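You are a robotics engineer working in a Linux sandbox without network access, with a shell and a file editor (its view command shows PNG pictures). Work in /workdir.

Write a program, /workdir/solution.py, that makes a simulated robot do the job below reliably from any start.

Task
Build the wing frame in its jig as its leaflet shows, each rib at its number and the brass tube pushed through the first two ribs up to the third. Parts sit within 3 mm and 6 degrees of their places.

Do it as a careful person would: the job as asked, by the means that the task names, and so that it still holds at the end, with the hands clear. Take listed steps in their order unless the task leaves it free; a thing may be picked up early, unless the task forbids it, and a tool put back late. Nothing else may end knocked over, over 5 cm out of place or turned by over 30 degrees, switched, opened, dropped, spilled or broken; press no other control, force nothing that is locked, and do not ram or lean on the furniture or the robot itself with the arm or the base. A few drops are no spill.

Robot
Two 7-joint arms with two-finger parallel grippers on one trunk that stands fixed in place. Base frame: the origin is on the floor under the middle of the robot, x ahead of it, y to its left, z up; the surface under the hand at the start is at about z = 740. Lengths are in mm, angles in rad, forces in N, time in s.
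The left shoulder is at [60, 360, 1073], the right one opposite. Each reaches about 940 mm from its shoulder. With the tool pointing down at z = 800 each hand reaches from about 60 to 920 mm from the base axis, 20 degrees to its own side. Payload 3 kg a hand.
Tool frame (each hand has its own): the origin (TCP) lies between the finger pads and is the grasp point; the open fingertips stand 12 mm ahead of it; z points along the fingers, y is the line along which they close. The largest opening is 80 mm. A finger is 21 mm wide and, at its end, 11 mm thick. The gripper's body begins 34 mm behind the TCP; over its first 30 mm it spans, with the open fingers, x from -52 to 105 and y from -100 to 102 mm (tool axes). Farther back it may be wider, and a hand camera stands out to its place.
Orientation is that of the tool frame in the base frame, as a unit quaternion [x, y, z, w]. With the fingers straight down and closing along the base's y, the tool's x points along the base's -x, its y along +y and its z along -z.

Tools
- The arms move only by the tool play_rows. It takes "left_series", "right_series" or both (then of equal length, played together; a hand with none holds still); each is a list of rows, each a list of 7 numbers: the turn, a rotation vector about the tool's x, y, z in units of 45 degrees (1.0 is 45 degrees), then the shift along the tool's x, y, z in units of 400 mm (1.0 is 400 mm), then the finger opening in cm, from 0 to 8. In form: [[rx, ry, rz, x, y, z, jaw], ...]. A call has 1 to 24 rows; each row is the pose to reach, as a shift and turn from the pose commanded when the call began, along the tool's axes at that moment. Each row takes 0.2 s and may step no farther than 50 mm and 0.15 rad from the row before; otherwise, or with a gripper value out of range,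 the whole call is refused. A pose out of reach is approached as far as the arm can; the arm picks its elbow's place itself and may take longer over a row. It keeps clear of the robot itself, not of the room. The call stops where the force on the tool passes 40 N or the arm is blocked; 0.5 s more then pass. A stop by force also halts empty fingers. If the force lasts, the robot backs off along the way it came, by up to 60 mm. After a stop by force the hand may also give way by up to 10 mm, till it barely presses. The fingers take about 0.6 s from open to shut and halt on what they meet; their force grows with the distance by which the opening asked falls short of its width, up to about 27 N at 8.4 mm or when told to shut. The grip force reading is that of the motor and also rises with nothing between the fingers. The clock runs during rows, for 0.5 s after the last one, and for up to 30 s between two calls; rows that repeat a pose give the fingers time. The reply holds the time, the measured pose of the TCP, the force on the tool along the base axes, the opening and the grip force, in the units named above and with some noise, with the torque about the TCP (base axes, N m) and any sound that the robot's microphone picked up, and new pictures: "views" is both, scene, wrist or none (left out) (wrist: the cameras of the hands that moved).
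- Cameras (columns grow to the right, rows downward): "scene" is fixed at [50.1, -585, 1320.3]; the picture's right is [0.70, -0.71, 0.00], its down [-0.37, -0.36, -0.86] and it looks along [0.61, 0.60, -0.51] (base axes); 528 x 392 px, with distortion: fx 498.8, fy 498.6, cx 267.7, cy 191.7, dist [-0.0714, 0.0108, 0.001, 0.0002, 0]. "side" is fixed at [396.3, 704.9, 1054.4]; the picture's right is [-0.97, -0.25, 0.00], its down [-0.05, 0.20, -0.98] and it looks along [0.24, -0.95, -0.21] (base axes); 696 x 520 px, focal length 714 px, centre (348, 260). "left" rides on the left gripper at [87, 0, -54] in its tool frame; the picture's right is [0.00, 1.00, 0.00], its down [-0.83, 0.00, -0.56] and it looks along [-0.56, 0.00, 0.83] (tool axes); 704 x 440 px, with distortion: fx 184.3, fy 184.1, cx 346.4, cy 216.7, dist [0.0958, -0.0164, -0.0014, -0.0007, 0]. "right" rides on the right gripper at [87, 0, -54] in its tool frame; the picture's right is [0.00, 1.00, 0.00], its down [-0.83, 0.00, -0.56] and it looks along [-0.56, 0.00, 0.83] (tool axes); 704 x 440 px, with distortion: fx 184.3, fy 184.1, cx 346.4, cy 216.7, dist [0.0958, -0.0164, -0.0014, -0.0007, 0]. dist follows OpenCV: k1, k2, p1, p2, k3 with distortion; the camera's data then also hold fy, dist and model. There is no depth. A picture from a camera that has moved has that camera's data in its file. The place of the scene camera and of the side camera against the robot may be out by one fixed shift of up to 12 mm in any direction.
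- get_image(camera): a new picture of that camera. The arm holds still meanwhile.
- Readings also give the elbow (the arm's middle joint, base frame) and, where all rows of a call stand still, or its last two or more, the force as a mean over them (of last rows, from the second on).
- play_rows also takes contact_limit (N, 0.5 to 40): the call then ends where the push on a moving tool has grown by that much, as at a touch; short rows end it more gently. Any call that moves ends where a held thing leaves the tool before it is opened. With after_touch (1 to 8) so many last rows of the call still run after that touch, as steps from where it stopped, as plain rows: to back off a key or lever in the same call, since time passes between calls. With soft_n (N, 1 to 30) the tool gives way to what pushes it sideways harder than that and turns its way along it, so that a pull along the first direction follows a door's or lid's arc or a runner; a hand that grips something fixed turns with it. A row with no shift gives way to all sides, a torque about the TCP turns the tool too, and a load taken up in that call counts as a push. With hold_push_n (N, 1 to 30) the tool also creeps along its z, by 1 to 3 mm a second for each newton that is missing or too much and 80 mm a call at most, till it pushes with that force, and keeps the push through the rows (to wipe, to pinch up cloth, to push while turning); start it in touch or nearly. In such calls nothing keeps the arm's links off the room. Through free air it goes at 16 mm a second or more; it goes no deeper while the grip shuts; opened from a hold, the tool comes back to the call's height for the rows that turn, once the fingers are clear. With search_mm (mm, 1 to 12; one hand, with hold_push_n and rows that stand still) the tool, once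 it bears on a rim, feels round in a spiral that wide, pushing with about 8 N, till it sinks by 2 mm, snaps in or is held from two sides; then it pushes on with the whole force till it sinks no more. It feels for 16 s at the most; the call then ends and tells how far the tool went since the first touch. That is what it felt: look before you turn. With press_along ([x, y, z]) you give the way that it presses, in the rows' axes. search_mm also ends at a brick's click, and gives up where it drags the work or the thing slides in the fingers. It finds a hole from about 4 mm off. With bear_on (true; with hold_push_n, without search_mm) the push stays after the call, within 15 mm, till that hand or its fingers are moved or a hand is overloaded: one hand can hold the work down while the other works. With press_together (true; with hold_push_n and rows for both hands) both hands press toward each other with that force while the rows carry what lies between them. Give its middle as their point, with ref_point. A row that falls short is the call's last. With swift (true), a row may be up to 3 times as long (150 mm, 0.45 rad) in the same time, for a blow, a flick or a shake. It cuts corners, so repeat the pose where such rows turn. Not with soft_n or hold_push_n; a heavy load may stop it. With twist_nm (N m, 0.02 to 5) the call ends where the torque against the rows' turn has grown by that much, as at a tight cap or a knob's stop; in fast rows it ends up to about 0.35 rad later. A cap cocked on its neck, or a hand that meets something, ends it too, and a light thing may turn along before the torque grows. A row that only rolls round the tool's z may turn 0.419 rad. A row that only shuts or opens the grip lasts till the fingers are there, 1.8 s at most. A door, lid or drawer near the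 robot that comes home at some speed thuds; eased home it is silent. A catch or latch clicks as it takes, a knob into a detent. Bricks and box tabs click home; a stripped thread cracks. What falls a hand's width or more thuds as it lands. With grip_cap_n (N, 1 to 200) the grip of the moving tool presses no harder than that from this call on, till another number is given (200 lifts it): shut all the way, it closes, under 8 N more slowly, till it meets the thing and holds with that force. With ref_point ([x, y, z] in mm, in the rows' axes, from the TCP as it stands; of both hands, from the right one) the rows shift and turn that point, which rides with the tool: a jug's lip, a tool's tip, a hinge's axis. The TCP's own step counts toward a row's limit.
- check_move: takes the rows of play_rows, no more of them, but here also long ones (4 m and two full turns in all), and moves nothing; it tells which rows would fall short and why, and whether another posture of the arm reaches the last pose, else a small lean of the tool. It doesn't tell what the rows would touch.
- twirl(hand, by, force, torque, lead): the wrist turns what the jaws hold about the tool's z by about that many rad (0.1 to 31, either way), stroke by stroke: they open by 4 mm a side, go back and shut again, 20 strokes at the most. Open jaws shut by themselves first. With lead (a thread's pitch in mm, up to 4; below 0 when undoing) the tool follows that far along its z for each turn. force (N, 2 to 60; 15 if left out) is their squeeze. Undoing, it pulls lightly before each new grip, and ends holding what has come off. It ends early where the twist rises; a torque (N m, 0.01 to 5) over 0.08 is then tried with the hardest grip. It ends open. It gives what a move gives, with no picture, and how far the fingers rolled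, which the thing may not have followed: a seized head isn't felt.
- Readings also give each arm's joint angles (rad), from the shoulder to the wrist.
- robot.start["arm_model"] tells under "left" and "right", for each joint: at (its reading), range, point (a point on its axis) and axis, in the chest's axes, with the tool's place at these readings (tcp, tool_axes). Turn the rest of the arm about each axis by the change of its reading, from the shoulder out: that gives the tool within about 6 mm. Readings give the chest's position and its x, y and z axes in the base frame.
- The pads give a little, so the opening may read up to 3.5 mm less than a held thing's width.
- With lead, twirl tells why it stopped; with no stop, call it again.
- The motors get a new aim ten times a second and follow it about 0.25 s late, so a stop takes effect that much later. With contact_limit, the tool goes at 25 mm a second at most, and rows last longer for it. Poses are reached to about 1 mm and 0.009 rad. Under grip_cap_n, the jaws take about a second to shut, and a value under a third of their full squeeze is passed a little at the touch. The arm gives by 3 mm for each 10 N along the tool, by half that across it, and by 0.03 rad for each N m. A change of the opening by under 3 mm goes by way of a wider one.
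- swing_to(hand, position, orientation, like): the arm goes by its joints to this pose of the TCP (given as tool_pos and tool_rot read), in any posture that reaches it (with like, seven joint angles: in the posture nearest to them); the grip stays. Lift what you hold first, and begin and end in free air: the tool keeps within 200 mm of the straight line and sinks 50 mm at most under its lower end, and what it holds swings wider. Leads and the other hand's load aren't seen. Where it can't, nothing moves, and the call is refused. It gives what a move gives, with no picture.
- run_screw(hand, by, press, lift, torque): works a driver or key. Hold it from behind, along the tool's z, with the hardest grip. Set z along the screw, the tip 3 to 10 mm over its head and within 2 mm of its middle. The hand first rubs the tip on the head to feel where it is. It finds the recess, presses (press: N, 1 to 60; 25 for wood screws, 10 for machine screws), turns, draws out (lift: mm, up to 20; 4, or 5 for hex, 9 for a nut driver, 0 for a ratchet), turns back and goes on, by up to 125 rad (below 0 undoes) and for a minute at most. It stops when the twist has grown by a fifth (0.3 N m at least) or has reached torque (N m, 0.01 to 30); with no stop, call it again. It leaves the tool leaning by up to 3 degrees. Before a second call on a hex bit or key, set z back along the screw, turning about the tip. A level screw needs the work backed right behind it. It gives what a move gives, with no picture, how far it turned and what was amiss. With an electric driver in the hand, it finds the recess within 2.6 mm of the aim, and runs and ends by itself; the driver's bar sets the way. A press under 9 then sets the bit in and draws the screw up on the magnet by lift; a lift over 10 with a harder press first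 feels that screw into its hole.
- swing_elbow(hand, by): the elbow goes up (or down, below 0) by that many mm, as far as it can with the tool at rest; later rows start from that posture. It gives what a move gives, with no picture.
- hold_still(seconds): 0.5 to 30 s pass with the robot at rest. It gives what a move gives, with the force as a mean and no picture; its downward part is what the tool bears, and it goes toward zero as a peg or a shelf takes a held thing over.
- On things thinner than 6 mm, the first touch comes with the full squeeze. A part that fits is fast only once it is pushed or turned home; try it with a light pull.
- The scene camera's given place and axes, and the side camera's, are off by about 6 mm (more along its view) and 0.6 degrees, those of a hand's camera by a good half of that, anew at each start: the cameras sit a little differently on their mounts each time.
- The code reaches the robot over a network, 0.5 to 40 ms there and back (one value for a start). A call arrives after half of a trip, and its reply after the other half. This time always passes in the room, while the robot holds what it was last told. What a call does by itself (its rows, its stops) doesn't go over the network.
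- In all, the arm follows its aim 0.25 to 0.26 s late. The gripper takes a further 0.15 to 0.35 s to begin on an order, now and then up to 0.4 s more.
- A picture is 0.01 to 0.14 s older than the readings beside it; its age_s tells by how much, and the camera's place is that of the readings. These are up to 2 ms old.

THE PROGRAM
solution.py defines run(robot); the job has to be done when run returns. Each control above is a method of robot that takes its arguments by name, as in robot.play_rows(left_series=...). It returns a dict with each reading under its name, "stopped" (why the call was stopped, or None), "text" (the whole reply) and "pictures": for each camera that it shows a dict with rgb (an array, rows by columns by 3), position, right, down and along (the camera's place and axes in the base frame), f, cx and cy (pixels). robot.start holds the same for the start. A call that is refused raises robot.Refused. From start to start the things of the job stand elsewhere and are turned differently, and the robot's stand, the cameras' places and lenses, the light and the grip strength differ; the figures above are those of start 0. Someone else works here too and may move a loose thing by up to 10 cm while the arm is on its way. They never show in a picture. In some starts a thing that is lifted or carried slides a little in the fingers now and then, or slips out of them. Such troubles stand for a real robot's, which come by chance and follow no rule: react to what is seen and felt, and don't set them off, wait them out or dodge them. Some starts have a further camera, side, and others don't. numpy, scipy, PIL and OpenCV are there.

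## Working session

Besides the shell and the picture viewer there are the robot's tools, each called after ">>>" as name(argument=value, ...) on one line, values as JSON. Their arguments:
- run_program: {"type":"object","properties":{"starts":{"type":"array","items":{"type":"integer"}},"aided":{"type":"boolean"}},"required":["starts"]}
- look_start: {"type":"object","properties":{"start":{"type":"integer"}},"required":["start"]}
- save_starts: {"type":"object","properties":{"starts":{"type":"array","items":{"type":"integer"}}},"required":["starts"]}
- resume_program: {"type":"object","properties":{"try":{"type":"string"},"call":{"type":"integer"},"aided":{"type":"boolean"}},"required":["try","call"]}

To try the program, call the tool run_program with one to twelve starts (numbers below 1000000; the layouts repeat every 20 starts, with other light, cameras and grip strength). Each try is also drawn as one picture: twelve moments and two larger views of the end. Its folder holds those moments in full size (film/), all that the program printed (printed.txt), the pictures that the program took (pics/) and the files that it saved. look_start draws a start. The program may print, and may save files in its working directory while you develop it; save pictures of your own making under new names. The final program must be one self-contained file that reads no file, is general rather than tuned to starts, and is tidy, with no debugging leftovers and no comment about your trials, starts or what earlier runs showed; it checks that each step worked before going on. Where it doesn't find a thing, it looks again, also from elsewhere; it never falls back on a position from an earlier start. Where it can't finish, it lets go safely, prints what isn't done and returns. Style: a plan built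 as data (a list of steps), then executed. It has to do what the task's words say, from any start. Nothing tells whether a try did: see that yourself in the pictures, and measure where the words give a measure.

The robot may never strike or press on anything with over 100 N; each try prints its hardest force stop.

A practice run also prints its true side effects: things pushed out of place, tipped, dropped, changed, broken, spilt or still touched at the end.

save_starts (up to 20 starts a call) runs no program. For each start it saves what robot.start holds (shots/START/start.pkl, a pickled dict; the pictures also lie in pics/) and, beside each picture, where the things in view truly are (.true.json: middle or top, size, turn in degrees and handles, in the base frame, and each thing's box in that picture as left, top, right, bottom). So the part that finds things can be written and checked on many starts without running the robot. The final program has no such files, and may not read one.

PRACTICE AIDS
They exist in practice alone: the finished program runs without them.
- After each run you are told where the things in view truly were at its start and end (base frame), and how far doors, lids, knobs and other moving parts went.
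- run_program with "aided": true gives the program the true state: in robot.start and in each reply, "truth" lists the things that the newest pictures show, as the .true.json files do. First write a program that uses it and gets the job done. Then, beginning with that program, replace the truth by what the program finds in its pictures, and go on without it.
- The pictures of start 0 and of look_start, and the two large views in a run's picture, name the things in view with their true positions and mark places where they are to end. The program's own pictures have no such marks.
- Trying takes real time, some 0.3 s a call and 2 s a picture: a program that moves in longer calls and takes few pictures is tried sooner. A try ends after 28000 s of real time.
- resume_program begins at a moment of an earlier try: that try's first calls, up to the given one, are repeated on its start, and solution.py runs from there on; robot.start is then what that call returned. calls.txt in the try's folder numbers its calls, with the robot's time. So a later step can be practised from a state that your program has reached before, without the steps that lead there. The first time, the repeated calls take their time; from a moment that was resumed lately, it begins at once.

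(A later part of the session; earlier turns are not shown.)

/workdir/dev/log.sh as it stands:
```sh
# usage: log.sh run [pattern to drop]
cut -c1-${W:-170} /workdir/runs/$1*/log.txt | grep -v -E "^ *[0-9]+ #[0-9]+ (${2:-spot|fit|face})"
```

>>> run_program(starts=[110,111,112,113,114,115,116,117,118,119])

```text
start 110: the program ran to its end; ended at 1570 s after 1043 calls; force stops 0; side effects: none; picture: runs/044_start110/film.png
truly, at the start (base frame, mm): wing jig middle [589.0, -70.0, 763.0], turned -90.0 degrees; first rib middle [603.0, 229.0, 762.0], turned -8.0 degrees; second rib middle [698.0, 214.0, 762.0], turned -8.0 degrees; third rib middle [539.0, 233.0, 762.0], turned -8.0 degrees; fourth rib middle [634.0, 219.0, 762.0], turned -8.0 degrees; fifth rib middle [507.0, 234.0, 762.0], turned -8.0 degrees; sixth rib middle [665.0, 211.0, 762.0], turned -8.0 degrees; seventh rib middle [570.0, 221.0, 762.0], turned -8.0 degrees; spruce spar middle [745.0, -56.0, 761.0], turned -92.0 degrees; spruce spar middle [768.0, -57.0, 761.0], turned -92.0 degrees; balsa leading edge middle [791.0, -57.0, 763.0], turned -92.0 degrees; balsa trailing edge middle [818.0, -58.0, 761.0], turned -92.0 degrees; brass joiner tube middle [722.0, -55.0, 762.0], turned -92.0 degrees; balsa tip block middle [766.0, 167.0, 750.0], turned 8.0 degrees; brass nose weight middle [530.0, -370.0, 752.0], turned -90.0 degrees; yellow flight battery middle [605.0, -370.0, 752.0], turned -86.0 degrees
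truly, at the end (base frame, mm): wing jig middle [589.0, -70.0, 763.0], turned -90.0 degrees; first rib middle [584.0, 90.0, 777.0], turned -90.0 degrees; second rib middle [582.0, 46.0, 777.0], turned -90.0 degrees; third rib middle [581.0, 2.0, 777.0], turned -90.0 degrees; fourth rib middle [579.0, -42.0, 777.0], turned -90.0 degrees; fifth rib middle [578.0, -86.0, 777.0], turned -90.0 degrees; sixth rib middle [576.0, -129.0, 777.0], turned -90.0 degrees; seventh rib middle [574.0, -173.0, 777.0], turned -90.0 degrees; spruce spar middle [555.0, -54.0, 784.0], turned -90.0 degrees; spruce spar middle [555.0, -52.0, 770.0], turned -90.0 degrees; balsa leading edge middle [520.0, -52.0, 772.0], turned -87.0 degrees; balsa trailing edge middle [641.0, -53.0, 770.0], turned -98.0 degrees; brass joiner tube middle [577.0, 55.0, 775.0], turned -90.0 degrees; balsa tip block middle [576.0, -216.0, 777.0], turned -90.0 degrees; green outer wing middle [530.0, -513.0, 763.0], turned -90.0 degrees; brown mailer right lid wing middle [585.0, 590.0, 741.0], turned to 0.0 degrees (shut 90.0, open 0.0)
truly, parts that move: brown mailer right lid wing turns from 90 (shut) to 0 (open) degrees: 0 at the start, 0 to 0 on the way, 0 at the end
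push the tube through ribs 1 and 2 up to rib 3: the tube is not in its place
push the tube through ribs 1 and 2 up to rib 3: there is no room to grip the tube
push the tube through ribs 1 and 2 up to rib 3: there is no room to grip the tube
push the tube through ribs 1 and 2 up to rib 3: there is no room to grip the tube
push the tube through ribs 1 and 2 up to rib 3: there is no room to grip the tube
push the tube through ribs 1 and 2 up to rib 3: there is no room to grip the tube
UNDONE 2

start 111: the program ran to its end; ended at 1411 s after 966 calls; force stops 0; side effects: none; picture: runs/044_start111/film.png
truly, at the start (base frame, mm): wing jig middle [589.0, -220.0, 763.0], turned -90.0 degrees; first rib middle [603.0, 102.0, 762.0], turned -21.0 degrees; second rib middle [692.0, 66.0, 762.0], turned -21.0 degrees; third rib middle [542.0, 122.0, 762.0], turned -21.0 degrees; fourth rib middle [631.0, 85.0, 762.0], turned -21.0 degrees; fifth rib middle [511.0, 130.0, 762.0], turned -21.0 degrees; sixth rib middle [660.0, 70.0, 762.0], turned -21.0 degrees; seventh rib middle [569.0, 103.0, 762.0], turned -21.0 degrees; spruce spar middle [736.0, -217.0, 761.0], turned -89.0 degrees; spruce spar middle [759.0, -216.0, 761.0], turned -89.0 degrees; balsa leading edge middle [782.0, -216.0, 763.0], turned -89.0 degrees; balsa trailing edge middle [809.0, -216.0, 761.0], turned -89.0 degrees; brass joiner tube middle [713.0, -217.0, 762.0], turned -89.0 degrees; balsa tip block middle [769.0, 108.0, 750.0], turned -17.0 degrees; rib holder middle [598.0, 88.0, 749.0], turned -21.0 degrees; brass nose weight middle [530.0, -520.0, 752.0], turned -90.0 degrees
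truly, at the end (base frame, mm): wing jig middle [589.0, -220.0, 763.0], turned -90.0 degrees; first rib middle [585.0, -60.0, 777.0], turned -90.0 degrees; second rib middle [582.0, -104.0, 777.0], turned -90.0 degrees; third rib middle [581.0, -148.0, 777.0], turned -90.0 degrees; fourth rib middle [579.0, -192.0, 777.0], turned -90.0 degrees; fifth rib middle [577.0, -236.0, 777.0], turned -90.0 degrees; sixth rib middle [575.0, -280.0, 777.0], turned -90.0 degrees; seventh rib middle [573.0, -323.0, 777.0], turned -90.0 degrees; spruce spar middle [555.0, -204.0, 784.0], turned -90.0 degrees; spruce spar middle [555.0, -203.0, 770.0], turned -90.0 degrees; balsa leading edge middle [521.0, -202.0, 772.0], turned -87.0 degrees; balsa trailing edge middle [641.0, -203.0, 770.0], turned -98.0 degrees; brass joiner tube middle [577.0, -96.0, 775.0], turned 90.0 degrees; balsa tip block middle [575.0, -366.0, 777.0], turned -89.0 degrees; yellow flight battery middle [605.0, -520.0, 752.0], turned -86.0 degrees; blue canopy middle [659.0, -595.0, 751.0], turned -90.0 degrees
truly, parts that move: brown mailer lid turns from 90 (shut) to 0 (open) degrees: -0 at the start, -0 to -0 on the way, -0 at the end; brown mailer tuck flap turns from 90 (shut) to 0 (open) degrees: -0 at the start, -0 to -0 on the way, -0 at the end
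UNDONE 0

start 112: the program ran to its end; ended at 1627 s after 1119 calls; force stops 0; side effects: none; picture: runs/044_start112/film.png
truly, at the start (base frame, mm): wing jig middle [639.0, -220.0, 763.0], turned -90.0 degrees; first rib middle [673.0, 95.0, 762.0], turned -16.0 degrees; second rib middle [765.0, 67.0, 762.0], turned -16.0 degrees; third rib middle [611.0, 109.0, 762.0], turned -16.0 degrees; fourth rib middle [703.0, 81.0, 762.0], turned -16.0 degrees; fifth rib middle [579.0, 114.0, 762.0], turned -16.0 degrees; sixth rib middle [732.0, 68.0, 762.0], turned -16.0 degrees; seventh rib middle [639.0, 92.0, 762.0], turned -16.0 degrees; spruce spar middle [788.0, -203.0, 761.0], turned -92.0 degrees; spruce spar middle [811.0, -203.0, 761.0], turned -92.0 degrees; balsa leading edge middle [834.0, -204.0, 763.0], turned -92.0 degrees; balsa trailing edge middle [861.0, -205.0, 761.0], turned -92.0 degrees; brass joiner tube middle [765.0, -202.0, 762.0], turned -92.0 degrees; balsa tip block middle [852.0, 85.0, 750.0], turned -3.0 degrees; brass nose weight middle [580.0, -520.0, 752.0], turned -90.0 degrees; yellow flight battery middle [655.0, -520.0, 752.0], turned -86.0 degrees
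truly, at the end (base frame, mm): wing jig middle [639.0, -220.0, 763.0], turned -90.0 degrees; first rib middle [635.0, -60.0, 777.0], turned -90.0 degrees; second rib middle [633.0, -104.0, 777.0], turned -90.0 degrees; third rib middle [631.0, -149.0, 777.0], turned -90.0 degrees; fourth rib middle [629.0, -192.0, 777.0], turned -90.0 degrees; fifth rib middle [627.0, -236.0, 777.0], turned -90.0 degrees; sixth rib middle [625.0, -280.0, 777.0], turned -90.0 degrees; seventh rib middle [623.0, -324.0, 777.0], turned -90.0 degrees; spruce spar middle [605.0, -202.0, 784.0], turned -90.0 degrees; spruce spar middle [605.0, -203.0, 770.0], turned -90.0 degrees; balsa leading edge middle [571.0, -202.0, 772.0], turned -87.0 degrees; balsa trailing edge middle [691.0, -203.0, 770.0], turned -98.0 degrees; brass joiner tube middle [627.0, -96.0, 775.0], turned -90.0 degrees; balsa tip block middle [626.0, -366.0, 777.0], turned -90.0 degrees; brass nose weight middle [580.0, -520.0, 752.0], turned -90.0 degrees; yellow flight battery middle [655.0, -520.0, 752.0], turned -86.0 degrees
truly, parts that move: brown mailer lid turns from 90 (shut) to 0 (open) degrees: -0 at the start, -0 to -0 on the way, -0 at the end; brown mailer back wall turns from 90 (shut) to 0 (open) degrees: -0 at the start, -0 to -0 on the way, -0 at the end
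lay the upper spar: the upper spar is not in its place
UNDONE 0

start 113: the program ran to its end; ended at 1414 s after 951 calls; force stops 0; side effects: none; picture: runs/044_start113/film.png
truly, at the start (base frame, mm): wing jig middle [589.0, -170.0, 763.0], turned -90.0 degrees; first rib middle [620.0, 157.0, 762.0], turned 0.0 degrees; second rib middle [716.0, 156.0, 762.0], turned 0.0 degrees; third rib middle [556.0, 152.0, 762.0], turned 0.0 degrees; fourth rib middle [652.0, 151.0, 762.0], turned 0.0 degrees; fifth rib middle [524.0, 148.0, 762.0], turned 0.0 degrees; sixth rib middle [684.0, 147.0, 762.0], turned 0.0 degrees; seventh rib middle [588.0, 145.0, 762.0], turned 0.0 degrees; spruce spar middle [750.0, -170.0, 761.0], turned -90.0 degrees; spruce spar middle [773.0, -170.0, 761.0], turned -90.0 degrees; balsa leading edge middle [796.0, -170.0, 763.0], turned -90.0 degrees; balsa trailing edge middle [823.0, -170.0, 761.0], turned -90.0 degrees; brass joiner tube middle [714.0, -96.0, 754.0], turned -104.0 degrees; balsa tip block middle [770.0, 46.0, 750.0], turned -5.0 degrees; rib holder middle [620.0, 142.0, 749.0], turned 0.0 degrees; brass nose weight middle [530.0, -470.0, 752.0], turned -90.0 degrees
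truly, at the end (base frame, mm): wing jig middle [589.0, -170.0, 763.0], turned -90.0 degrees; first rib middle [584.0, -10.0, 777.0], turned -90.0 degrees; second rib middle [582.0, -54.0, 777.0], turned -90.0 degrees; third rib middle [580.0, -98.0, 777.0], turned -90.0 degrees; fourth rib middle [578.0, -142.0, 777.0], turned -90.0 degrees; fifth rib middle [576.0, -186.0, 777.0], turned -90.0 degrees; sixth rib middle [574.0, -230.0, 777.0], turned -90.0 degrees; seventh rib middle [572.0, -274.0, 777.0], turned -90.0 degrees; spruce spar middle [554.0, -154.0, 784.0], turned -90.0 degrees; spruce spar middle [555.0, -153.0, 770.0], turned -90.0 degrees; balsa leading edge middle [520.0, -152.0, 772.0], turned -87.0 degrees; balsa trailing edge middle [641.0, -153.0, 770.0], turned -98.0 degrees; brass joiner tube middle [576.0, -46.0, 775.0], turned -90.0 degrees; balsa tip block middle [576.0, -316.0, 777.0], turned -90.0 degrees; green outer wing middle [530.0, -613.0, 763.0], turned -90.0 degrees; blue canopy middle [659.0, -545.0, 751.0], turned -90.0 degrees
truly, parts that move: brown mailer lid turns from 90 (shut) to 0 (open) degrees: -0 at the start, -0 to -0 on the way, -0 at the end; brown mailer tuck flap turns from 90 (shut) to 0 (open) degrees: -0 at the start, -0 to -0 on the way, -0 at the end
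UNDONE 0

start 114: the program ran to its end; ended at 1499 s after 963 calls; force stops 0; side effects: none; picture: runs/044_start114/film.png
truly, at the start (base frame, mm): wing jig middle [639.0, -120.0, 763.0], turned -90.0 degrees; first rib middle [638.0, 204.0, 762.0], turned 20.0 degrees; second rib middle [729.0, 235.0, 762.0], turned 20.0 degrees; third rib middle [580.0, 179.0, 762.0], turned 20.0 degrees; fourth rib middle [671.0, 210.0, 762.0], turned 20.0 degrees; fifth rib middle [551.0, 165.0, 762.0], turned 20.0 degrees; sixth rib middle [702.0, 217.0, 762.0], turned 20.0 degrees; seventh rib middle [612.0, 182.0, 762.0], turned 20.0 degrees; spruce spar middle [797.0, -122.0, 761.0], turned -91.0 degrees; spruce spar middle [820.0, -122.0, 761.0], turned -91.0 degrees; balsa leading edge middle [843.0, -123.0, 763.0], turned -91.0 degrees; balsa trailing edge middle [870.0, -123.0, 761.0], turned -91.0 degrees; brass joiner tube middle [774.0, -122.0, 762.0], turned -91.0 degrees; balsa tip block middle [830.0, 137.0, 750.0], turned 13.0 degrees; rib holder middle [643.0, 190.0, 749.0], turned 20.0 degrees; yellow flight battery middle [655.0, -420.0, 752.0], turned -86.0 degrees
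truly, at the end (base frame, mm): wing jig middle [639.0, -120.0, 763.0], turned -90.0 degrees; first rib middle [635.0, 40.0, 777.0], turned -90.0 degrees; second rib middle [633.0, -4.0, 777.0], turned -91.0 degrees; third rib middle [631.0, -48.0, 777.0], turned -90.0 degrees; fourth rib middle [629.0, -92.0, 777.0], turned -90.0 degrees; fifth rib middle [627.0, -136.0, 777.0], turned -89.0 degrees; sixth rib middle [625.0, -180.0, 777.0], turned -90.0 degrees; seventh rib middle [623.0, -224.0, 777.0], turned -90.0 degrees; spruce spar middle [605.0, -104.0, 784.0], turned -90.0 degrees; spruce spar middle [605.0, -103.0, 770.0], turned -90.0 degrees; balsa leading edge middle [571.0, -102.0, 772.0], turned -87.0 degrees; balsa trailing edge middle [690.0, -103.0, 770.0], turned -98.0 degrees; brass joiner tube middle [627.0, 6.0, 775.0], turned -90.0 degrees; balsa tip block middle [626.0, -266.0, 777.0], turned -90.0 degrees; green outer wing middle [580.0, -563.0, 763.0], turned -90.0 degrees; green wing's holder middle [580.0, -575.0, 749.0], turned -90.0 degrees
truly, parts that move: brown mailer right lid wing turns from 90 (shut) to 0 (open) degrees: 0 at the start, 0 to 0 on the way, 0 at the end; brown mailer right back ear turns from 90 (shut) to 0 (open) degrees: 0 at the start, 0 to 0 on the way, 0 at the end
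UNDONE 0

start 115: the program ran to its end; ended at 1372 s after 947 calls; force stops 0; side effects: none; picture: runs/044_start115/film.png
truly, at the start (base frame, mm): wing jig middle [539.0, -120.0, 763.0], turned -90.0 degrees; first rib middle [577.0, 173.0, 762.0], turned 1.0 degrees; second rib middle [673.0, 173.0, 762.0], turned 1.0 degrees; third rib middle [513.0, 168.0, 762.0], turned 1.0 degrees; fourth rib middle [609.0, 168.0, 762.0], turned 1.0 degrees; fifth rib middle [481.0, 163.0, 762.0], turned 1.0 degrees; sixth rib middle [641.0, 165.0, 762.0], turned 1.0 degrees; seventh rib middle [545.0, 161.0, 762.0], turned 1.0 degrees; spruce spar middle [689.0, -119.0, 761.0], turned -89.0 degrees; spruce spar middle [712.0, -118.0, 761.0], turned -89.0 degrees; balsa leading edge middle [735.0, -118.0, 763.0], turned -89.0 degrees; balsa trailing edge middle [762.0, -117.0, 761.0], turned -89.0 degrees; brass joiner tube middle [666.0, -119.0, 762.0], turned -89.0 degrees; balsa tip block middle [724.0, 203.0, 750.0], turned 5.0 degrees; rib holder middle [577.0, 158.0, 749.0], turned 1.0 degrees; yellow flight battery middle [555.0, -420.0, 752.0], turned -86.0 degrees
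truly, at the end (base frame, mm): wing jig middle [539.0, -120.0, 763.0], turned -90.0 degrees; first rib middle [535.0, 40.0, 777.0], turned -90.0 degrees; second rib middle [533.0, -4.0, 777.0], turned -91.0 degrees; third rib middle [531.0, -48.0, 777.0], turned -90.0 degrees; fourth rib middle [529.0, -92.0, 777.0], turned -90.0 degrees; fifth rib middle [527.0, -136.0, 777.0], turned -90.0 degrees; sixth rib middle [525.0, -180.0, 777.0], turned -90.0 degrees; seventh rib middle [523.0, -224.0, 777.0], turned -90.0 degrees; spruce spar middle [505.0, -103.0, 784.0], turned -90.0 degrees; spruce spar middle [505.0, -103.0, 770.0], turned -90.0 degrees; balsa leading edge middle [471.0, -102.0, 772.0], turned -87.0 degrees; balsa trailing edge middle [591.0, -103.0, 770.0], turned -98.0 degrees; brass joiner tube middle [527.0, 5.0, 775.0], turned -89.0 degrees; balsa tip block middle [526.0, -266.0, 777.0], turned -90.0 degrees; grey motor pod middle [704.0, -555.0, 775.0], turned -90.0 degrees; blue fin middle [709.0, -635.0, 782.0], turned -90.0 degrees
truly, parts that move: brown mailer right lid wing turns from 90 (shut) to 0 (open) degrees: 0 at the start, 0 to 0 on the way, 0 at the end; brown mailer tuck flap turns from 90 (shut) to 0 (open) degrees: -0 at the start, -0 to -0 on the way, -0 at the end
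UNDONE 0

start 116: the program ran to its end; ended at 1506 s after 974 calls; force stops 0; side effects: none; picture: runs/044_start116/film.png
truly, at the start (base frame, mm): wing jig middle [639.0, -220.0, 763.0], turned -90.0 degrees; first rib middle [675.0, 54.0, 762.0], turned -1.0 degrees; second rib middle [771.0, 50.0, 762.0], turned -1.0 degrees; third rib middle [611.0, 50.0, 762.0], turned -1.0 degrees; fourth rib middle [707.0, 47.0, 762.0], turned -1.0 degrees; fifth rib middle [579.0, 47.0, 762.0], turned -1.0 degrees; sixth rib middle [739.0, 43.0, 762.0], turned -1.0 degrees; seventh rib middle [643.0, 42.0, 762.0], turned -1.0 degrees; spruce spar middle [800.0, -220.0, 761.0], turned -90.0 degrees; spruce spar middle [823.0, -220.0, 761.0], turned -90.0 degrees; balsa leading edge middle [846.0, -220.0, 763.0], turned -90.0 degrees; balsa trailing edge middle [873.0, -220.0, 761.0], turned -90.0 degrees; brass joiner tube middle [755.0, -282.0, 744.0], turned 86.0 degrees; balsa tip block middle [842.0, 1.0, 750.0], turned -10.0 degrees; brass nose weight middle [580.0, -520.0, 752.0], turned -90.0 degrees; rib holder middle [675.0, 39.0, 749.0], turned -1.0 degrees
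truly, at the end (base frame, mm): wing jig middle [639.0, -220.0, 763.0], turned -90.0 degrees; first rib middle [636.0, -60.0, 777.0], turned -90.0 degrees; second rib middle [634.0, -104.0, 777.0], turned -90.0 degrees; third rib middle [632.0, -148.0, 777.0], turned -90.0 degrees; fourth rib middle [629.0, -192.0, 777.0], turned -90.0 degrees; fifth rib middle [627.0, -236.0, 777.0], turned -90.0 degrees; sixth rib middle [625.0, -280.0, 777.0], turned -90.0 degrees; seventh rib middle [623.0, -324.0, 777.0], turned -90.0 degrees; spruce spar middle [606.0, -204.0, 784.0], turned -90.0 degrees; spruce spar middle [605.0, -203.0, 770.0], turned -90.0 degrees; balsa leading edge middle [571.0, -202.0, 772.0], turned -87.0 degrees; balsa trailing edge middle [690.0, -203.0, 770.0], turned -98.0 degrees; brass joiner tube middle [628.0, -96.0, 775.0], turned -91.0 degrees; balsa tip block middle [626.0, -366.0, 777.0], turned -89.0 degrees; brass nose weight middle [580.0, -520.0, 752.0], turned -90.0 degrees; yellow flight battery middle [655.0, -520.0, 752.0], turned -86.0 degrees
truly, parts that move: brown mailer lid turns from 90 (shut) to 0 (open) degrees: -0 at the start, -0 to -0 on the way, -0 at the end; brown mailer back wall turns from 90 (shut) to 0 (open) degrees: -0 at the start, -0 to -0 on the way, -0 at the end; brown mailer right back ear turns from 90 (shut) to 0 (open) degrees: 0 at the start, 0 to 0 on the way, 0 at the end
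UNDONE 0

start 117: the program ran to its end; ended at 1422 s after 943 calls; force stops 0; side effects: none; picture: runs/044_start117/film.png
truly, at the start (base frame, mm): wing jig middle [539.0, -170.0, 763.0], turned -90.0 degrees; first rib middle [545.0, 147.0, 762.0], turned 20.0 degrees; second rib middle [636.0, 177.0, 762.0], turned 20.0 degrees; third rib middle [486.0, 121.0, 762.0], turned 20.0 degrees; fourth rib middle [577.0, 152.0, 762.0], turned 20.0 degrees; fifth rib middle [458.0, 107.0, 762.0], turned 20.0 degrees; sixth rib middle [609.0, 159.0, 762.0], turned 20.0 degrees; seventh rib middle [519.0, 125.0, 762.0], turned 20.0 degrees; spruce spar middle [694.0, -150.0, 761.0], turned -91.0 degrees; spruce spar middle [717.0, -150.0, 761.0], turned -91.0 degrees; balsa leading edge middle [740.0, -151.0, 763.0], turned -91.0 degrees; balsa trailing edge middle [767.0, -151.0, 761.0], turned -91.0 degrees; brass joiner tube middle [671.0, -149.0, 762.0], turned -91.0 degrees; balsa tip block middle [729.0, 103.0, 750.0], turned 3.0 degrees; rib holder middle [550.0, 133.0, 749.0], turned 20.0 degrees; red spares carton middle [585.0, 363.0, 748.0], turned -95.0 degrees
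truly, at the end (base frame, mm): wing jig middle [539.0, -170.0, 763.0], turned -90.0 degrees; first rib middle [534.0, -10.0, 777.0], turned -90.0 degrees; second rib middle [532.0, -54.0, 777.0], turned -90.0 degrees; third rib middle [530.0, -98.0, 777.0], turned -90.0 degrees; fourth rib middle [529.0, -142.0, 777.0], turned -90.0 degrees; fifth rib middle [527.0, -186.0, 777.0], turned -90.0 degrees; sixth rib middle [525.0, -230.0, 777.0], turned -90.0 degrees; seventh rib middle [523.0, -274.0, 777.0], turned -90.0 degrees; spruce spar middle [504.0, -154.0, 784.0], turned -90.0 degrees; spruce spar middle [505.0, -153.0, 770.0], turned -90.0 degrees; balsa leading edge middle [470.0, -152.0, 772.0], turned -87.0 degrees; balsa trailing edge middle [590.0, -153.0, 770.0], turned -98.0 degrees; brass joiner tube middle [526.0, -46.0, 775.0], turned -90.0 degrees; balsa tip block middle [526.0, -316.0, 777.0], turned -90.0 degrees; grey motor pod middle [704.0, -605.0, 775.0], turned -90.0 degrees; blue canopy middle [609.0, -545.0, 751.0], turned -90.0 degrees
truly, parts that move: brown mailer tuck flap turns from 90 (shut) to 0 (open) degrees: -0 at the start, -0 to -0 on the way, -0 at the end; brown mailer lid turns from 90 (shut) to 0 (open) degrees: -0 at the start, -0 to -0 on the way, -0 at the end
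UNDONE 0

start 118: the program ran to its end; ended at 1502 s after 1045 calls; force stops 0; side effects: none; picture: runs/044_start118/film.png
truly, at the start (base frame, mm): wing jig middle [539.0, -120.0, 763.0], turned -90.0 degrees; first rib middle [564.0, 188.0, 762.0], turned -7.0 degrees; second rib middle [659.0, 175.0, 762.0], turned -7.0 degrees; third rib middle [500.0, 192.0, 762.0], turned -7.0 degrees; fourth rib middle [595.0, 179.0, 762.0], turned -7.0 degrees; fifth rib middle [468.0, 192.0, 762.0], turned -7.0 degrees; sixth rib middle [626.0, 171.0, 762.0], turned -7.0 degrees; seventh rib middle [531.0, 180.0, 762.0], turned -7.0 degrees; spruce spar middle [700.0, -120.0, 761.0], turned -90.0 degrees; spruce spar middle [723.0, -120.0, 761.0], turned -90.0 degrees; balsa leading edge middle [746.0, -120.0, 763.0], turned -90.0 degrees; balsa trailing edge middle [773.0, -120.0, 761.0], turned -90.0 degrees; brass joiner tube middle [677.0, -120.0, 762.0], turned -90.0 degrees; balsa tip block middle [724.0, 183.0, 750.0], turned 7.0 degrees; rib holder middle [562.0, 174.0, 749.0], turned -7.0 degrees; stick holder middle [725.0, -120.0, 751.0], turned -90.0 degrees
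truly, at the end (base frame, mm): wing jig middle [539.0, -120.0, 763.0], turned -90.0 degrees; first rib middle [535.0, 40.0, 777.0], turned -90.0 degrees; second rib middle [533.0, -4.0, 777.0], turned -91.0 degrees; third rib middle [531.0, -48.0, 777.0], turned -90.0 degrees; fourth rib middle [529.0, -92.0, 777.0], turned -90.0 degrees; fifth rib middle [527.0, -136.0, 777.0], turned -90.0 degrees; sixth rib middle [525.0, -180.0, 777.0], turned -90.0 degrees; seventh rib middle [523.0, -224.0, 777.0], turned -90.0 degrees; spruce spar middle [505.0, -104.0, 784.0], turned -90.0 degrees; spruce spar middle [505.0, -103.0, 770.0], turned -90.0 degrees; balsa leading edge middle [471.0, -102.0, 772.0], turned -87.0 degrees; balsa trailing edge middle [590.0, -103.0, 770.0], turned -98.0 degrees; brass joiner tube middle [528.0, 5.0, 775.0], turned -90.0 degrees; balsa tip block middle [526.0, -266.0, 777.0], turned -89.0 degrees; grey motor pod middle [704.0, -555.0, 775.0], turned -90.0 degrees; blue fin middle [709.0, -635.0, 782.0], turned -90.0 degrees
truly, parts that move: brown mailer right lid wing turns from 90 (shut) to 0 (open) degrees: 0 at the start, 0 to 0 on the way, 0 at the end; brown mailer tuck flap turns from 90 (shut) to 0 (open) degrees: -0 at the start, -0 to -0 on the way, -0 at the end
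UNDONE 0

start 119: the program ran to its end; ended at 1489 s after 954 calls; force stops 0; side effects: none; picture: runs/044_start119/film.png
truly, at the start (base frame, mm): wing jig middle [639.0, -70.0, 763.0], turned -90.0 degrees; first rib middle [680.0, 211.0, 762.0], turned 4.0 degrees; second rib middle [776.0, 216.0, 762.0], turned 4.0 degrees; third rib middle [617.0, 203.0, 762.0], turned 4.0 degrees; fourth rib middle [713.0, 208.0, 762.0], turned 4.0 degrees; fifth rib middle [585.0, 197.0, 762.0], turned 4.0 degrees; sixth rib middle [745.0, 206.0, 762.0], turned 4.0 degrees; seventh rib middle [649.0, 197.0, 762.0], turned 4.0 degrees; spruce spar middle [786.0, -68.0, 761.0], turned -89.0 degrees; spruce spar middle [809.0, -68.0, 761.0], turned -89.0 degrees; balsa leading edge middle [832.0, -67.0, 763.0], turned -89.0 degrees; balsa trailing edge middle [859.0, -67.0, 761.0], turned -89.0 degrees; brass joiner tube middle [763.0, -68.0, 762.0], turned -89.0 degrees; balsa tip block middle [828.0, 266.0, 750.0], turned -2.0 degrees; rib holder middle [681.0, 196.0, 749.0], turned 4.0 degrees; brass nose weight middle [580.0, -370.0, 752.0], turned -90.0 degrees
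truly, at the end (base frame, mm): wing jig middle [639.0, -70.0, 763.0], turned -90.0 degrees; first rib middle [634.0, 91.0, 778.0], turned -90.0 degrees; second rib middle [634.0, 46.0, 778.0], turned -90.0 degrees; third rib middle [617.0, 203.0, 762.0], turned 4.0 degrees; fourth rib middle [713.0, 208.0, 762.0], turned 4.0 degrees; fifth rib middle [585.0, 197.0, 762.0], turned 4.0 degrees; sixth rib middle [745.0, 206.0, 762.0], turned 4.0 degrees; seventh rib middle [649.0, 197.0, 762.0], turned 4.0 degrees; spruce spar middle [777.0, -68.0, 761.0], turned -89.0 degrees; spruce spar middle [604.0, -52.0, 771.0], turned -90.0 degrees; balsa leading edge middle [571.0, -52.0, 772.0], turned -87.0 degrees; balsa trailing edge middle [690.0, -55.0, 770.0], turned -98.0 degrees; brass joiner tube middle [763.0, -68.0, 762.0], turned -89.0 degrees; balsa tip block middle [625.0, -215.0, 777.0], turned -91.0 degrees; green outer wing middle [580.0, -513.0, 763.0], turned -90.0 degrees; green wing's holder middle [580.0, -525.0, 749.0], turned -90.0 degrees
truly, parts that move: brown mailer right lid wing turns from 90 (shut) to 0 (open) degrees: 0 at the start, 0 to 0 on the way, 0 at the end; brown mailer right back ear turns from 90 (shut) to 0 (open) degrees: 0 at the start, 0 to 0 on the way, 0 at the end
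set the tip block on its pins: the left hand stopped in row 7 (left hand): the held thing left the tool; the commanded pose is now the measured one
stand rib 2 at its number: the rib 2 is not in its place
stand rib 2 at its number: the rib 2 is not in its place
stand rib 2 at its number: the rib 2 is not in its place
stand rib 2 at its number: the rib 2 is not in its place
stand rib 2 at its number: the rib 2 is not in its place
stand rib 2 at its number: the rib 2 is not in its place
UNDONE 9
```

```bash
cd /workdir; W=190 sh dev/log.sh 044_start110 'face|STATE|ribs|press |parked|drag|last look|can_go|spot' | awk '/STEP push the tube/{f=1} f' | head -90
```

```text
1820 #860 STEP push the tube through ribs 1 and 2 up to rib 3 0
1823 #860 route tube 8.00 R x18 z2.0 l0 r0 o13 c8 None
1835 #867 fit tube 3 0.97 [722.68 -55.65 761.94 | -0.01 0.52 88.04]
1835 #867 fit tube 3 0.86 [722.61 -56.29 762.11 | -0.01 0.17 88.17]
1836 #867 fit tube 3 0.98 [722.70 -55.53 761.90 | -0.01 0.61 88.01]
1836 #867 fit stick holder 3 0.66 [770.15 -57.64 740.00 | -0.00 -0.00 -1.76]
1839 #867 route tube 8.00 R x18 z2.0 l0 r0 o13 c8 None
1862 #893 gripped tube 7.20 8.00 (0.30 -0.73 0.09) (-0.18 0.24 0.08)
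1873 #897 fit jig 1 0.88 [589.30 -70.34 754.15 | -0.00 -0.08 0.15]
1882 #903 TIP 0.80 0.07 (-0.45 -0.27 1.75)
1891 #908 feed 88.00 ((0 0) (0 0)) [91.27 -0.03 0.30 | 0.08 0.06 -0.07] (-0.40 -0.10 0.20)
1923 #921 feed 44.00 ((0 0) (0 0)) [47.38 -0.45 0.58 | -0.33 -0.03 0.01] (-0.10 -0.50 0.20)
1926 #922 touch 4.89 (-0.20 -0.70 0.10)
1977 #945 pushed [61.47 -0.13 6.08 | 179.83 0.24 0.01] (-0.10 0.60 -0.30)
1987 #950 fit jig 2 0.87 [588.74 -69.15 754.88 | -0.01 -0.08 0.18]
1987 #950 fit tube 2 0.92 [576.33 54.33 777.75 | -0.09 1.50 90.39]
1987 #950 PLACED tube 0.92 [-0.48 0.49 1.22 | -0.01 1.48 0.22] (0.50 0.68 2.51)
1987 #950 SETBACK the tube is not in its place 
2024 #969 fit jig 6 0.85 [589.05 -70.47 754.20 | -0.00 -0.00 0.11]
2025 #969 fit jig 6 0.11 [592.13 -65.01 754.20 | 0.00 0.00 179.52]
2026 #969 fit stick holder 6 0.72 [770.09 -57.28 740.00 | -0.00 -0.00 -1.84]
2027 #969 fit rib holder 6 0.82 [602.12 213.28 740.00 | -0.00 0.00 -7.39]
2028 #969 fit leaflet 6 0.62 [837.77 20.94 740.00 | 0.00 -0.00 0.04]
2029 #969 fit tube 6 0.62 [649.81 -127.07 744.31 | -0.00 0.19 135.56]
2029 #969 fit tube 6 0.08 [654.62 -131.96 743.66 | 0.00 -0.20 135.27]
2029 #969 fit tube 6 0.00 [647.29 -123.58 744.00 | -0.00 0.00 136.16]
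2029 #969 fit tube 6 0.96 [574.43 53.58 769.17 | 0.10 -8.57 87.40]
2029 #969 fit tube 6 0.96 [574.46 53.43 769.22 | 0.09 -8.41 87.46]
2029 #969 fit tube 6 0.93 [574.39 53.81 769.06 | 0.12 -9.07 87.32]
2029 #969 found tube 0.96 [574.46 53.43 769.22 | 0.09 -8.41 87.46]
2030 #969 fit stick holder 6 0.72 [770.08 -57.28 740.00 | -0.00 -0.00 -1.84]
2030 #969 fit rib holder 6 0.82 [602.12 213.28 740.00 | -0.00 0.00 -7.39]
2030 #969 STEP push the tube through ribs 1 and 2 up to rib 3 1
2033 #969 SETBACK there is no room to grip the tube 
2082 #985 fit jig 5 0.84 [588.86 -70.51 754.20 | -0.00 0.00 0.17]
2083 #985 fit jig 5 0.14 [591.72 -65.00 754.20 | -0.00 0.00 179.79]
2084 #985 fit stick holder 5 0.70 [769.83 -56.89 740.00 | 0.00 0.00 -1.81]
2084 #985 fit rib holder 5 0.89 [602.33 212.83 740.00 | -0.00 0.00 -7.33]
2085 #985 fit leaflet 5 0.64 [837.89 21.74 740.00 | 0.00 -0.00 0.16]
2086 #985 fit tube 5 0.65 [648.62 -168.08 751.60 | 0.01 -0.82 135.44]
2086 #985 fit tube 5 0.16 [650.04 -169.44 754.49 | -0.02 1.47 134.57]
2086 #985 fit tube 5 0.21 [647.88 -163.40 752.88 | 0.03 2.65 137.62]
2087 #985 fit tube 5 0.95 [572.40 53.46 768.61 | 0.38 -8.39 85.50]
2087 #985 fit tube 5 0.94 [570.92 52.43 766.18 | 0.20 -6.18 86.59]
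2087 #985 fit tube 5 0.95 [574.57 54.63 772.43 | 0.58 -10.27 84.45]
2087 #985 found tube 0.95 [574.57 54.63 772.43 | 0.58 -10.27 84.45]
2087 #985 fit stick holder 5 0.70 [769.77 -56.88 740.00 | 0.00 0.00 -1.79]
2087 #985 fit rib holder 5 0.89 [602.33 212.83 740.00 | -0.00 0.00 -7.32]
2087 #985 STEP push the tube through ribs 1 and 2 up to rib 3 2
2091 #985 SETBACK there is no room to grip the tube 
2143 #1004 fit jig 6 0.86 [589.03 -70.37 754.20 | -0.00 0.00 0.10]
2144 #1004 fit jig 6 0.14 [590.03 -63.66 754.20 | -0.00 -0.00 179.33]
2145 #1004 fit stick holder 6 0.65 [770.21 -56.94 740.00 | 0.00 -0.00 -1.82]
2147 #1004 fit rib holder 6 0.87 [601.81 213.21 740.00 | -0.00 0.00 -7.33]
2148 #1004 fit leaflet 6 0.63 [837.58 20.33 740.00 | -0.00 -0.00 -0.08]
2149 #1004 fit tube 6 0.33 [651.65 -82.14 742.81 | 0.01 -0.98 135.49]
2149 #1004 fit tube 6 0.05 [656.90 -87.29 745.44 | -0.01 1.06 135.46]
2149 #1004 fit tube 6 0.00 [648.90 -78.26 744.00 | -0.00 -0.00 136.18]
2149 #1004 fit tube 6 0.87 [575.46 53.14 768.26 | -0.13 -9.85 88.53]
2150 #1004 fit tube 6 0.87 [575.14 53.72 764.51 | -0.25 -14.24 88.36]
2150 #1004 fit tube 6 0.86 [575.46 53.54 767.80 | -0.16 -10.58 88.56]
2150 #1004 found tube 0.87 [575.46 53.14 768.26 | -0.13 -9.85 88.53]
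2150 #1004 fit stick holder 6 0.65 [770.19 -56.94 740.00 | 0.00 -0.00 -1.81]
2151 #1004 fit rib holder 6 0.87 [601.81 213.21 740.00 | -0.00 0.00 -7.33]
2151 #1004 STEP push the tube through ribs 1 and 2 up to rib 3 3
2155 #1004 SETBACK there is no room to grip the tube 
2199 #1022 fit jig 6 0.85 [588.94 -70.40 754.20 | -0.00 -0.00 0.16]
2200 #1022 fit jig 6 0.16 [592.42 -67.09 754.20 | -0.00 0.00 -179.43]
2201 #1022 fit stick holder 6 0.77 [770.06 -57.13 740.00 | -0.00 0.00 -1.84]
2202 #1022 fit rib holder 6 0.88 [602.33 213.04 740.00 | -0.00 0.00 -7.32]
2203 #1022 fit leaflet 6 0.64 [837.87 20.04 740.00 | -0.00 -0.00 0.15]
2203 #1022 fit tube 6 0.39 [649.60 -170.79 744.23 | 0.00 -0.29 135.24]
2204 #1022 fit tube 6 0.03 [655.57 -175.62 745.85 | -0.00 1.34 135.80]
2204 #1022 fit tube 6 0.00 [647.25 -166.93 744.00 | 0.00 0.00 136.16]
2204 #1022 fit tube 6 0.91 [572.49 53.50 767.47 | 0.30 -9.05 85.95]
2204 #1022 fit tube 6 0.88 [570.54 51.38 763.23 | 0.07 -6.49 87.13]
2205 #1022 fit tube 6 0.88 [575.61 57.19 774.34 | 0.82 -13.91 83.92]
2205 #1022 found tube 0.91 [572.49 53.50 767.47 | 0.30 -9.05 85.95]
2205 #1022 fit stick holder 6 0.77 [770.06 -57.13 740.00 | -0.00 0.00 -1.84]
2205 #1022 fit rib holder 6 0.88 [602.33 213.04 740.00 | -0.00 0.00 -7.32]
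2205 #1022 STEP push the tube through ribs 1 and 2 up to rib 3 4
2210 #1022 SETBACK there is no room to grip the tube 
2255 #1041 fit jig 6 0.86 [589.07 -70.39 754.20 | 0.00 -0.00 0.12]
2256 #1041 fit jig 6 0.13 [591.71 -64.15 754.20 | 0.00 0.00 179.83]
2257 #1041 fit stick holder 6 0.70 [770.18 -57.26 740.00 | 0.00 -0.00 -1.78]
2258 #1041 fit rib holder 6 0.84 [602.08 213.18 740.00 | -0.00 0.00 -7.37]
2259 #1041 fit leaflet 6 0.65 [837.93 20.99 740.00 | 0.00 -0.00 0.08]
2260 #1041 fit tube 6 0.64 [649.91 -127.20 744.55 | 0.00 -0.19 135.60]
2260 #1041 fit tube 6 0.08 [654.29 -131.71 743.31 | 0.00 -0.18 135.38]
2261 #1041 fit tube 6 0.00 [647.37 -123.62 744.00 | -0.00 -0.00 136.22]
```

```bash
cd /workdir; W=190 sh dev/log.sh 044_start119 'face|STATE|ribs|press |parked|drag|last look|can_go|spot|fit|found' | head -150
```

```text
   2 #0 STEP find the jig and the parts 0
 149 #41 mount right [1.08 1.19 7.00 | 0.05 0.23 0.09]
 156 #41 mount left [-1.43 -1.08 -2.96 | -0.32 -0.16 -0.19]
 224 #48 STEP set the tip block on its pins 0
 252 #48 route tip block 17.10 L x-3 z15.0 l8 r0 o42 c6 drag:L y-7 l0 by(-6 23)
 336 #54 route tip block 17.25 L x-3 z15.0 l8 r0 o42 c6 drag:L y-7 l-0 by(-6 23)
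 360 #58 shove down True (-0.96 -0.19 0.81) (0.00 0.30 1.00)
 370 #61 shoved (-7.26 23.21 0.71) (-6.21 23.18 0.00) (-0.40 -1.30 2.80)
 378 #62 route tip block 6.27 L x-3 z15.0 l8 r0 o42 c6 None
 403 #68 route tip block 6.13 L x-3 z15.0 l8 r0 o42 c6 None
 454 #89 gripped tip block 29.30 30.10 (0.05 -0.03 -0.11) (-0.01 -0.19 0.09)
 480 #94 HOLD tip block 0.91 -0.16 29.30
 486 #95 stopped stopped in row 7 (left hand): the held thing left the tool; the commanded pose is now the measured one
 486 #95 SHORT [622.68 -215.37 798.01 | 179.99 8.05 -179.93] [623.30 -214.60 800.00 | 179.74 8.02 179.64] 11.39 time: 212.5 (0.79 1.18 0.05 0.91 -0.18 0.97 0.90)
 486 #95 SETBACK the left hand stopped in row 7 (left hand): the held thing left the tool; the commanded pose is now the measured one 
 633 #134 sightings (0.92 0.89 0.76 0.75) [626.53 -216.60 777.85 | 180.00 0.00 180.00]
 646 #134 sightings (0.92 0.89 0.76 0.75) [626.53 -216.60 777.85 | 180.00 0.00 180.00]
 654 #134 hunted tip block 0.96 (626.57 -215.95 776.97) [626.44 -215.96 767.12 | -0.30 -0.13 0.20]
 654 #134 STEP set the tip block on its pins 1
 655 #134 route tip block 3.33 R x-3 z15.0 l0 r0 o42 c3 None
 699 #140 route tip block 3.33 R x-3 z15.0 l0 r0 o42 c3 None
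 731 #167 gripped tip block 29.60 30.10 (-0.31 -0.29 -1.67) (-0.05 0.04 0.13)
 739 #170 HOLD tip block 0.93 -0.25 29.60
 762 #185 poke 0 0 16 [-0.46 0.03 0.06 | -0.03 -0.11 -0.37] (0.85 -0.09 3.99)
 773 #191 PLACED tip block 0.96 [-0.51 -0.21 -0.04 | 0.08 0.05 -0.25] (0.51 0.43 0.08)
 773 #191 STEP lay the lower spar 0
 775 #191 route lower spar 17.60 R x-56 z9.5 l0 r0 o11 c18 None
 796 #200 route lower spar 17.40 R x-56 z9.5 l0 r0 o11 c17 None
 816 #213 gripped lower spar 6.90 8.00 (-0.13 0.18 -0.31) (-0.02 0.07 0.07)
 829 #217 HOLD lower spar 0.90 -1.13 6.90
 851 #231 poke 0 0 8 [0.22 -0.28 0.24 | 0.04 0.08 -0.08] (0.41 -0.44 4.44)
 859 #235 slid True [-147.18 0.43 -0.98 | 0.13 -5.19 -0.01] (2.87 0.08 -0.18)
 865 #236 levelled [-0.86 -0.05 0.53 | 0.13 -0.16 -0.16] (3.00 0.50 3.70)
 868 #237 pressed [-0.78 -0.05 0.27 | 0.13 0.00 -0.16] (0.99 -0.42 4.01)
 889 #248 PLACED lower spar 0.98 [-0.85 0.31 0.61 | -0.22 -0.17 -0.01] (0.85 0.34 1.06)
 889 #248 STEP lay the leading edge 0
 891 #248 route leading edge 20.06 R x-56 z9.5 l0 r3 o21 c10 rake:R y1 l16 by(-18 -0)
 912 #257 route leading edge 20.13 R x-56 z9.5 l0 r3 o21 c10 rake:R y1 l16 by(-18 -0)
 933 #271 shove down False (-0.47 0.54 0.25) (1.30 -0.50 0.80)
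 945 #283 shoved (-17.97 -0.06 0.95) (-18.00 -0.23 0.00) (0.40 -0.60 0.00)
 947 #284 route leading edge 9.87 R x-56 z9.5 l0 r3 o21 c10 None
 967 #292 route leading edge 9.97 R x-56 z9.5 l0 r3 o21 c10 None
 988 #307 gripped leading edge 7.10 8.00 (-0.34 0.05 0.17) (0.11 -0.19 0.58)
1004 #311 HOLD leading edge 0.91 -0.59 7.10
1026 #324 poke 0 0 9 [-0.34 0.01 -0.52 | -0.25 -0.04 -0.06] (-0.60 -0.14 4.65)
1035 #328 slid True [-149.02 0.12 -1.04 | -0.08 -2.17 0.02] (2.99 -0.42 -0.09)
1039 #329 levelled [-2.04 -0.16 0.01 | -0.12 -0.14 0.02] (1.80 0.02 2.10)
1042 #330 pressed [-2.05 -0.17 -0.07 | -0.20 -0.06 0.02] (0.38 0.79 4.75)
1066 #341 PLACED leading edge 0.97 [-1.91 0.27 0.43 | 1.01 -0.08 0.01] (1.91 0.29 0.65)
1066 #341 STEP lay the trailing edge 0
1088 #357 shove down False (0.36 -0.59 -1.50) (-0.20 0.00 -0.60)
1099 #369 shoved (-10.94 -0.79 0.60) (-11.00 -0.13 0.00) (-0.20 -0.50 0.10)
1103 #370 route trailing edge 21.23 R x-56 z9.5 l0 r3 o28 c8 drag:R y1 l20 by(-48 -1)
1119 #378 route trailing edge 21.24 R x-56 z9.5 l0 r3 o28 c8 drag:R y1 l20 by(-48 -1)
1136 #392 shove down True (0.22 0.68 -0.03) (-0.20 0.80 0.00)
1152 #398 shoved (-47.38 -0.02 0.17) (-48.00 -0.61 -0.00) (1.10 1.40 3.00)
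1155 #399 route trailing edge 9.19 R x-56 z9.5 l0 r3 o28 c9 None
1171 #407 route trailing edge 8.75 R x-56 z9.5 l0 r3 o28 c9 None
1195 #433 gripped trailing edge 15.00 16.00 (0.03 -0.37 -0.08) (-0.05 0.06 0.13)
1203 #436 HOLD trailing edge 0.92 -0.66 15.00
1218 #444 poke 0 0 9 [0.17 0.15 0.04 | -0.06 0.07 0.20] (-0.24 -0.53 4.00)
1230 #449 slid True [-149.59 -0.15 -1.07 | 0.02 -1.79 0.19] (2.88 0.12 0.07)
1233 #450 levelled [-2.43 0.35 0.64 | -0.01 -0.09 0.03] (1.67 1.04 2.40)
1235 #451 pressed [-2.22 0.28 0.54 | -0.01 -0.09 0.03] (0.54 0.97 4.13)
1257 #462 PLACED trailing edge 0.98 [-1.44 0.26 0.21 | -0.22 -0.16 -0.02] (1.44 0.31 0.61)
1257 #462 STEP stand rib 1 at its number 0
1257 #462 route rib 1 7.33 Lf x20 z19.5 l0 r0 o16 c7 None
1279 #472 route rib 1 7.33 Lf x20 z19.5 l0 r0 o16 c7 None
1299 #489 gripped rib 1 3.90 4.00 (0.90 -0.33 0.34) (0.00 -0.08 -0.03)
1329 #496 guard [0.31 0.07 0.12 | -0.15 -0.08 0.15] (0.10 -0.50 -0.40)
1330 #497 HOLD rib 1 0.88 0.39 3.90
1350 #509 poke 0 0 23 [0.16 0.00 0.38 | -0.10 0.08 -0.20] (-0.50 -0.44 4.54)
1364 #517 PLACED rib 1 0.90 [-1.20 0.34 0.53 | 0.07 0.29 -0.07] (1.20 0.38 0.71)
1364 #517 STEP stand rib 2 at its number 0
1365 #517 route rib 2 7.33 Lf x20 z19.5 l0 r0 o16 c7 None
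1377 #524 route rib 2 7.33 Lf x20 z19.5 l0 r0 o16 c7 None
1397 #549 gripped rib 2 3.60 4.00 (0.35 0.13 -0.10) (-0.09 0.04 -0.04)
1413 #553 HOLD rib 2 0.92 0.43 3.60
1440 #569 poke 0 0 14 [0.19 -0.36 1.95 | -0.02 0.07 -0.17] (-0.62 -0.34 4.12)
1454 #575 PLACED rib 2 0.90 [-1.08 -0.13 1.97 | -0.30 2.51 -0.12] (1.16 0.33 3.44)
1454 #575 SETBACK the rib 2 is not in its place 
1520 #597 STEP stand rib 2 at its number 1
1520 #597 route rib 2 3.33 R x20 z19.5 l0 r0 o16 c3 None
1544 #607 route rib 2 3.33 R x20 z19.5 l0 r0 o16 c3 None
1567 #633 gripped rib 2 3.80 4.00 (0.71 -0.74 -0.45) (0.12 -0.18 0.10)
1574 #636 HOLD rib 2 0.88 0.02 3.80
1591 #645 poke 0 0 14 [1.05 0.25 1.56 | 0.05 0.12 -0.11] (0.10 -0.24 5.12)
1602 #651 PLACED rib 2 0.93 [0.31 -0.35 2.13 | -0.51 2.33 0.10] (0.34 0.41 3.50)
1602 #651 SETBACK the rib 2 is not in its place 
1662 #675 STEP stand rib 2 at its number 2
1663 #675 route rib 2 3.33 R x20 z19.5 l0 r0 o16 c3 None
1685 #685 route rib 2 3.33 R x20 z19.5 l0 r0 o16 c3 None
1704 #709 gripped rib 2 3.40 4.00 (-0.58 -0.16 0.27) (0.16 -0.17 0.13)
1713 #712 HOLD rib 2 0.87 -0.42 3.40
1721 #717 poke 0 0 14 [0.78 1.03 1.81 | 0.04 0.12 -0.12] (0.53 -0.51 4.23)
1730 #723 PLACED rib 2 0.94 [0.27 0.35 2.13 | -0.36 2.35 -0.05] (0.30 0.38 3.51)
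1730 #723 SETBACK the rib 2 is not in its place 
1792 #746 STEP stand rib 2 at its number 3
1792 #746 route rib 2 3.33 R x20 z19.5 l0 r0 o16 c3 None
1820 #756 route rib 2 3.33 R x20 z19.5 l0 r0 o16 c3 None
1839 #777 gripped rib 2 3.40 4.00 (-0.19 -0.25 0.08) (0.13 0.06 0.16)
1845 #780 HOLD rib 2 0.88 -0.34 3.40
1856 #786 poke 0 0 14 [-0.00 0.73 1.92 | 0.05 0.01 0.12] (-0.12 -0.56 4.18)
1865 #792 PLACED rib 2 0.95 [-1.05 0.25 2.02 | -0.30 2.31 -0.15] (1.12 0.35 3.38)
1865 #792 SETBACK the rib 2 is not in its place 
1926 #816 STEP stand rib 2 at its number 4
1926 #816 route rib 2 3.33 R x20 z19.5 l0 r0 o16 c3 None
1946 #826 route rib 2 3.33 R x20 z19.5 l0 r0 o16 c3 None
1969 #852 gripped rib 2 3.50 4.00 (0.98 -0.37 0.27) (-0.01 -0.04 0.03)
1975 #855 HOLD rib 2 0.88 -0.27 3.50
1995 #869 poke 0 0 14 [0.16 0.15 1.56 | 0.04 -0.34 0.00] (0.20 -0.41 4.11)
2005 #875 PLACED rib 2 0.94 [0.13 -0.27 2.17 | -0.43 2.40 0.05] (0.16 0.30 3.58)
2005 #875 SETBACK the rib 2 is not in its place 
2070 #896 STEP stand rib 2 at its number 5
2070 #896 route rib 2 3.33 R x20 z19.5 l0 r0 o16 c3 None
2098 #906 route rib 2 3.33 R x20 z19.5 l0 r0 o16 c3 None
2122 #932 gripped rib 2 3.60 4.00 (0.30 -0.17 -0.32) (0.20 0.20 0.19)
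2132 #935 HOLD rib 2 0.88 -0.01 3.60
2151 #946 poke 0 0 14 [0.46 0.23 2.07 | -0.07 0.00 0.13] (0.13 -0.24 4.05)
2160 #952 PLACED rib 2 0.94 [0.30 -0.30 2.00 | -0.31 2.27 0.18] (0.33 0.40 3.34)
2160 #952 SETBACK the rib 2 is not in its place 
2164 #954 UNDONE (stand rib 2 at its number stand rib 3 at its number stand rib 4 at its number stand rib 5 at its number stand rib 6 at its number stand rib 7 at its number lay the upper sp
```

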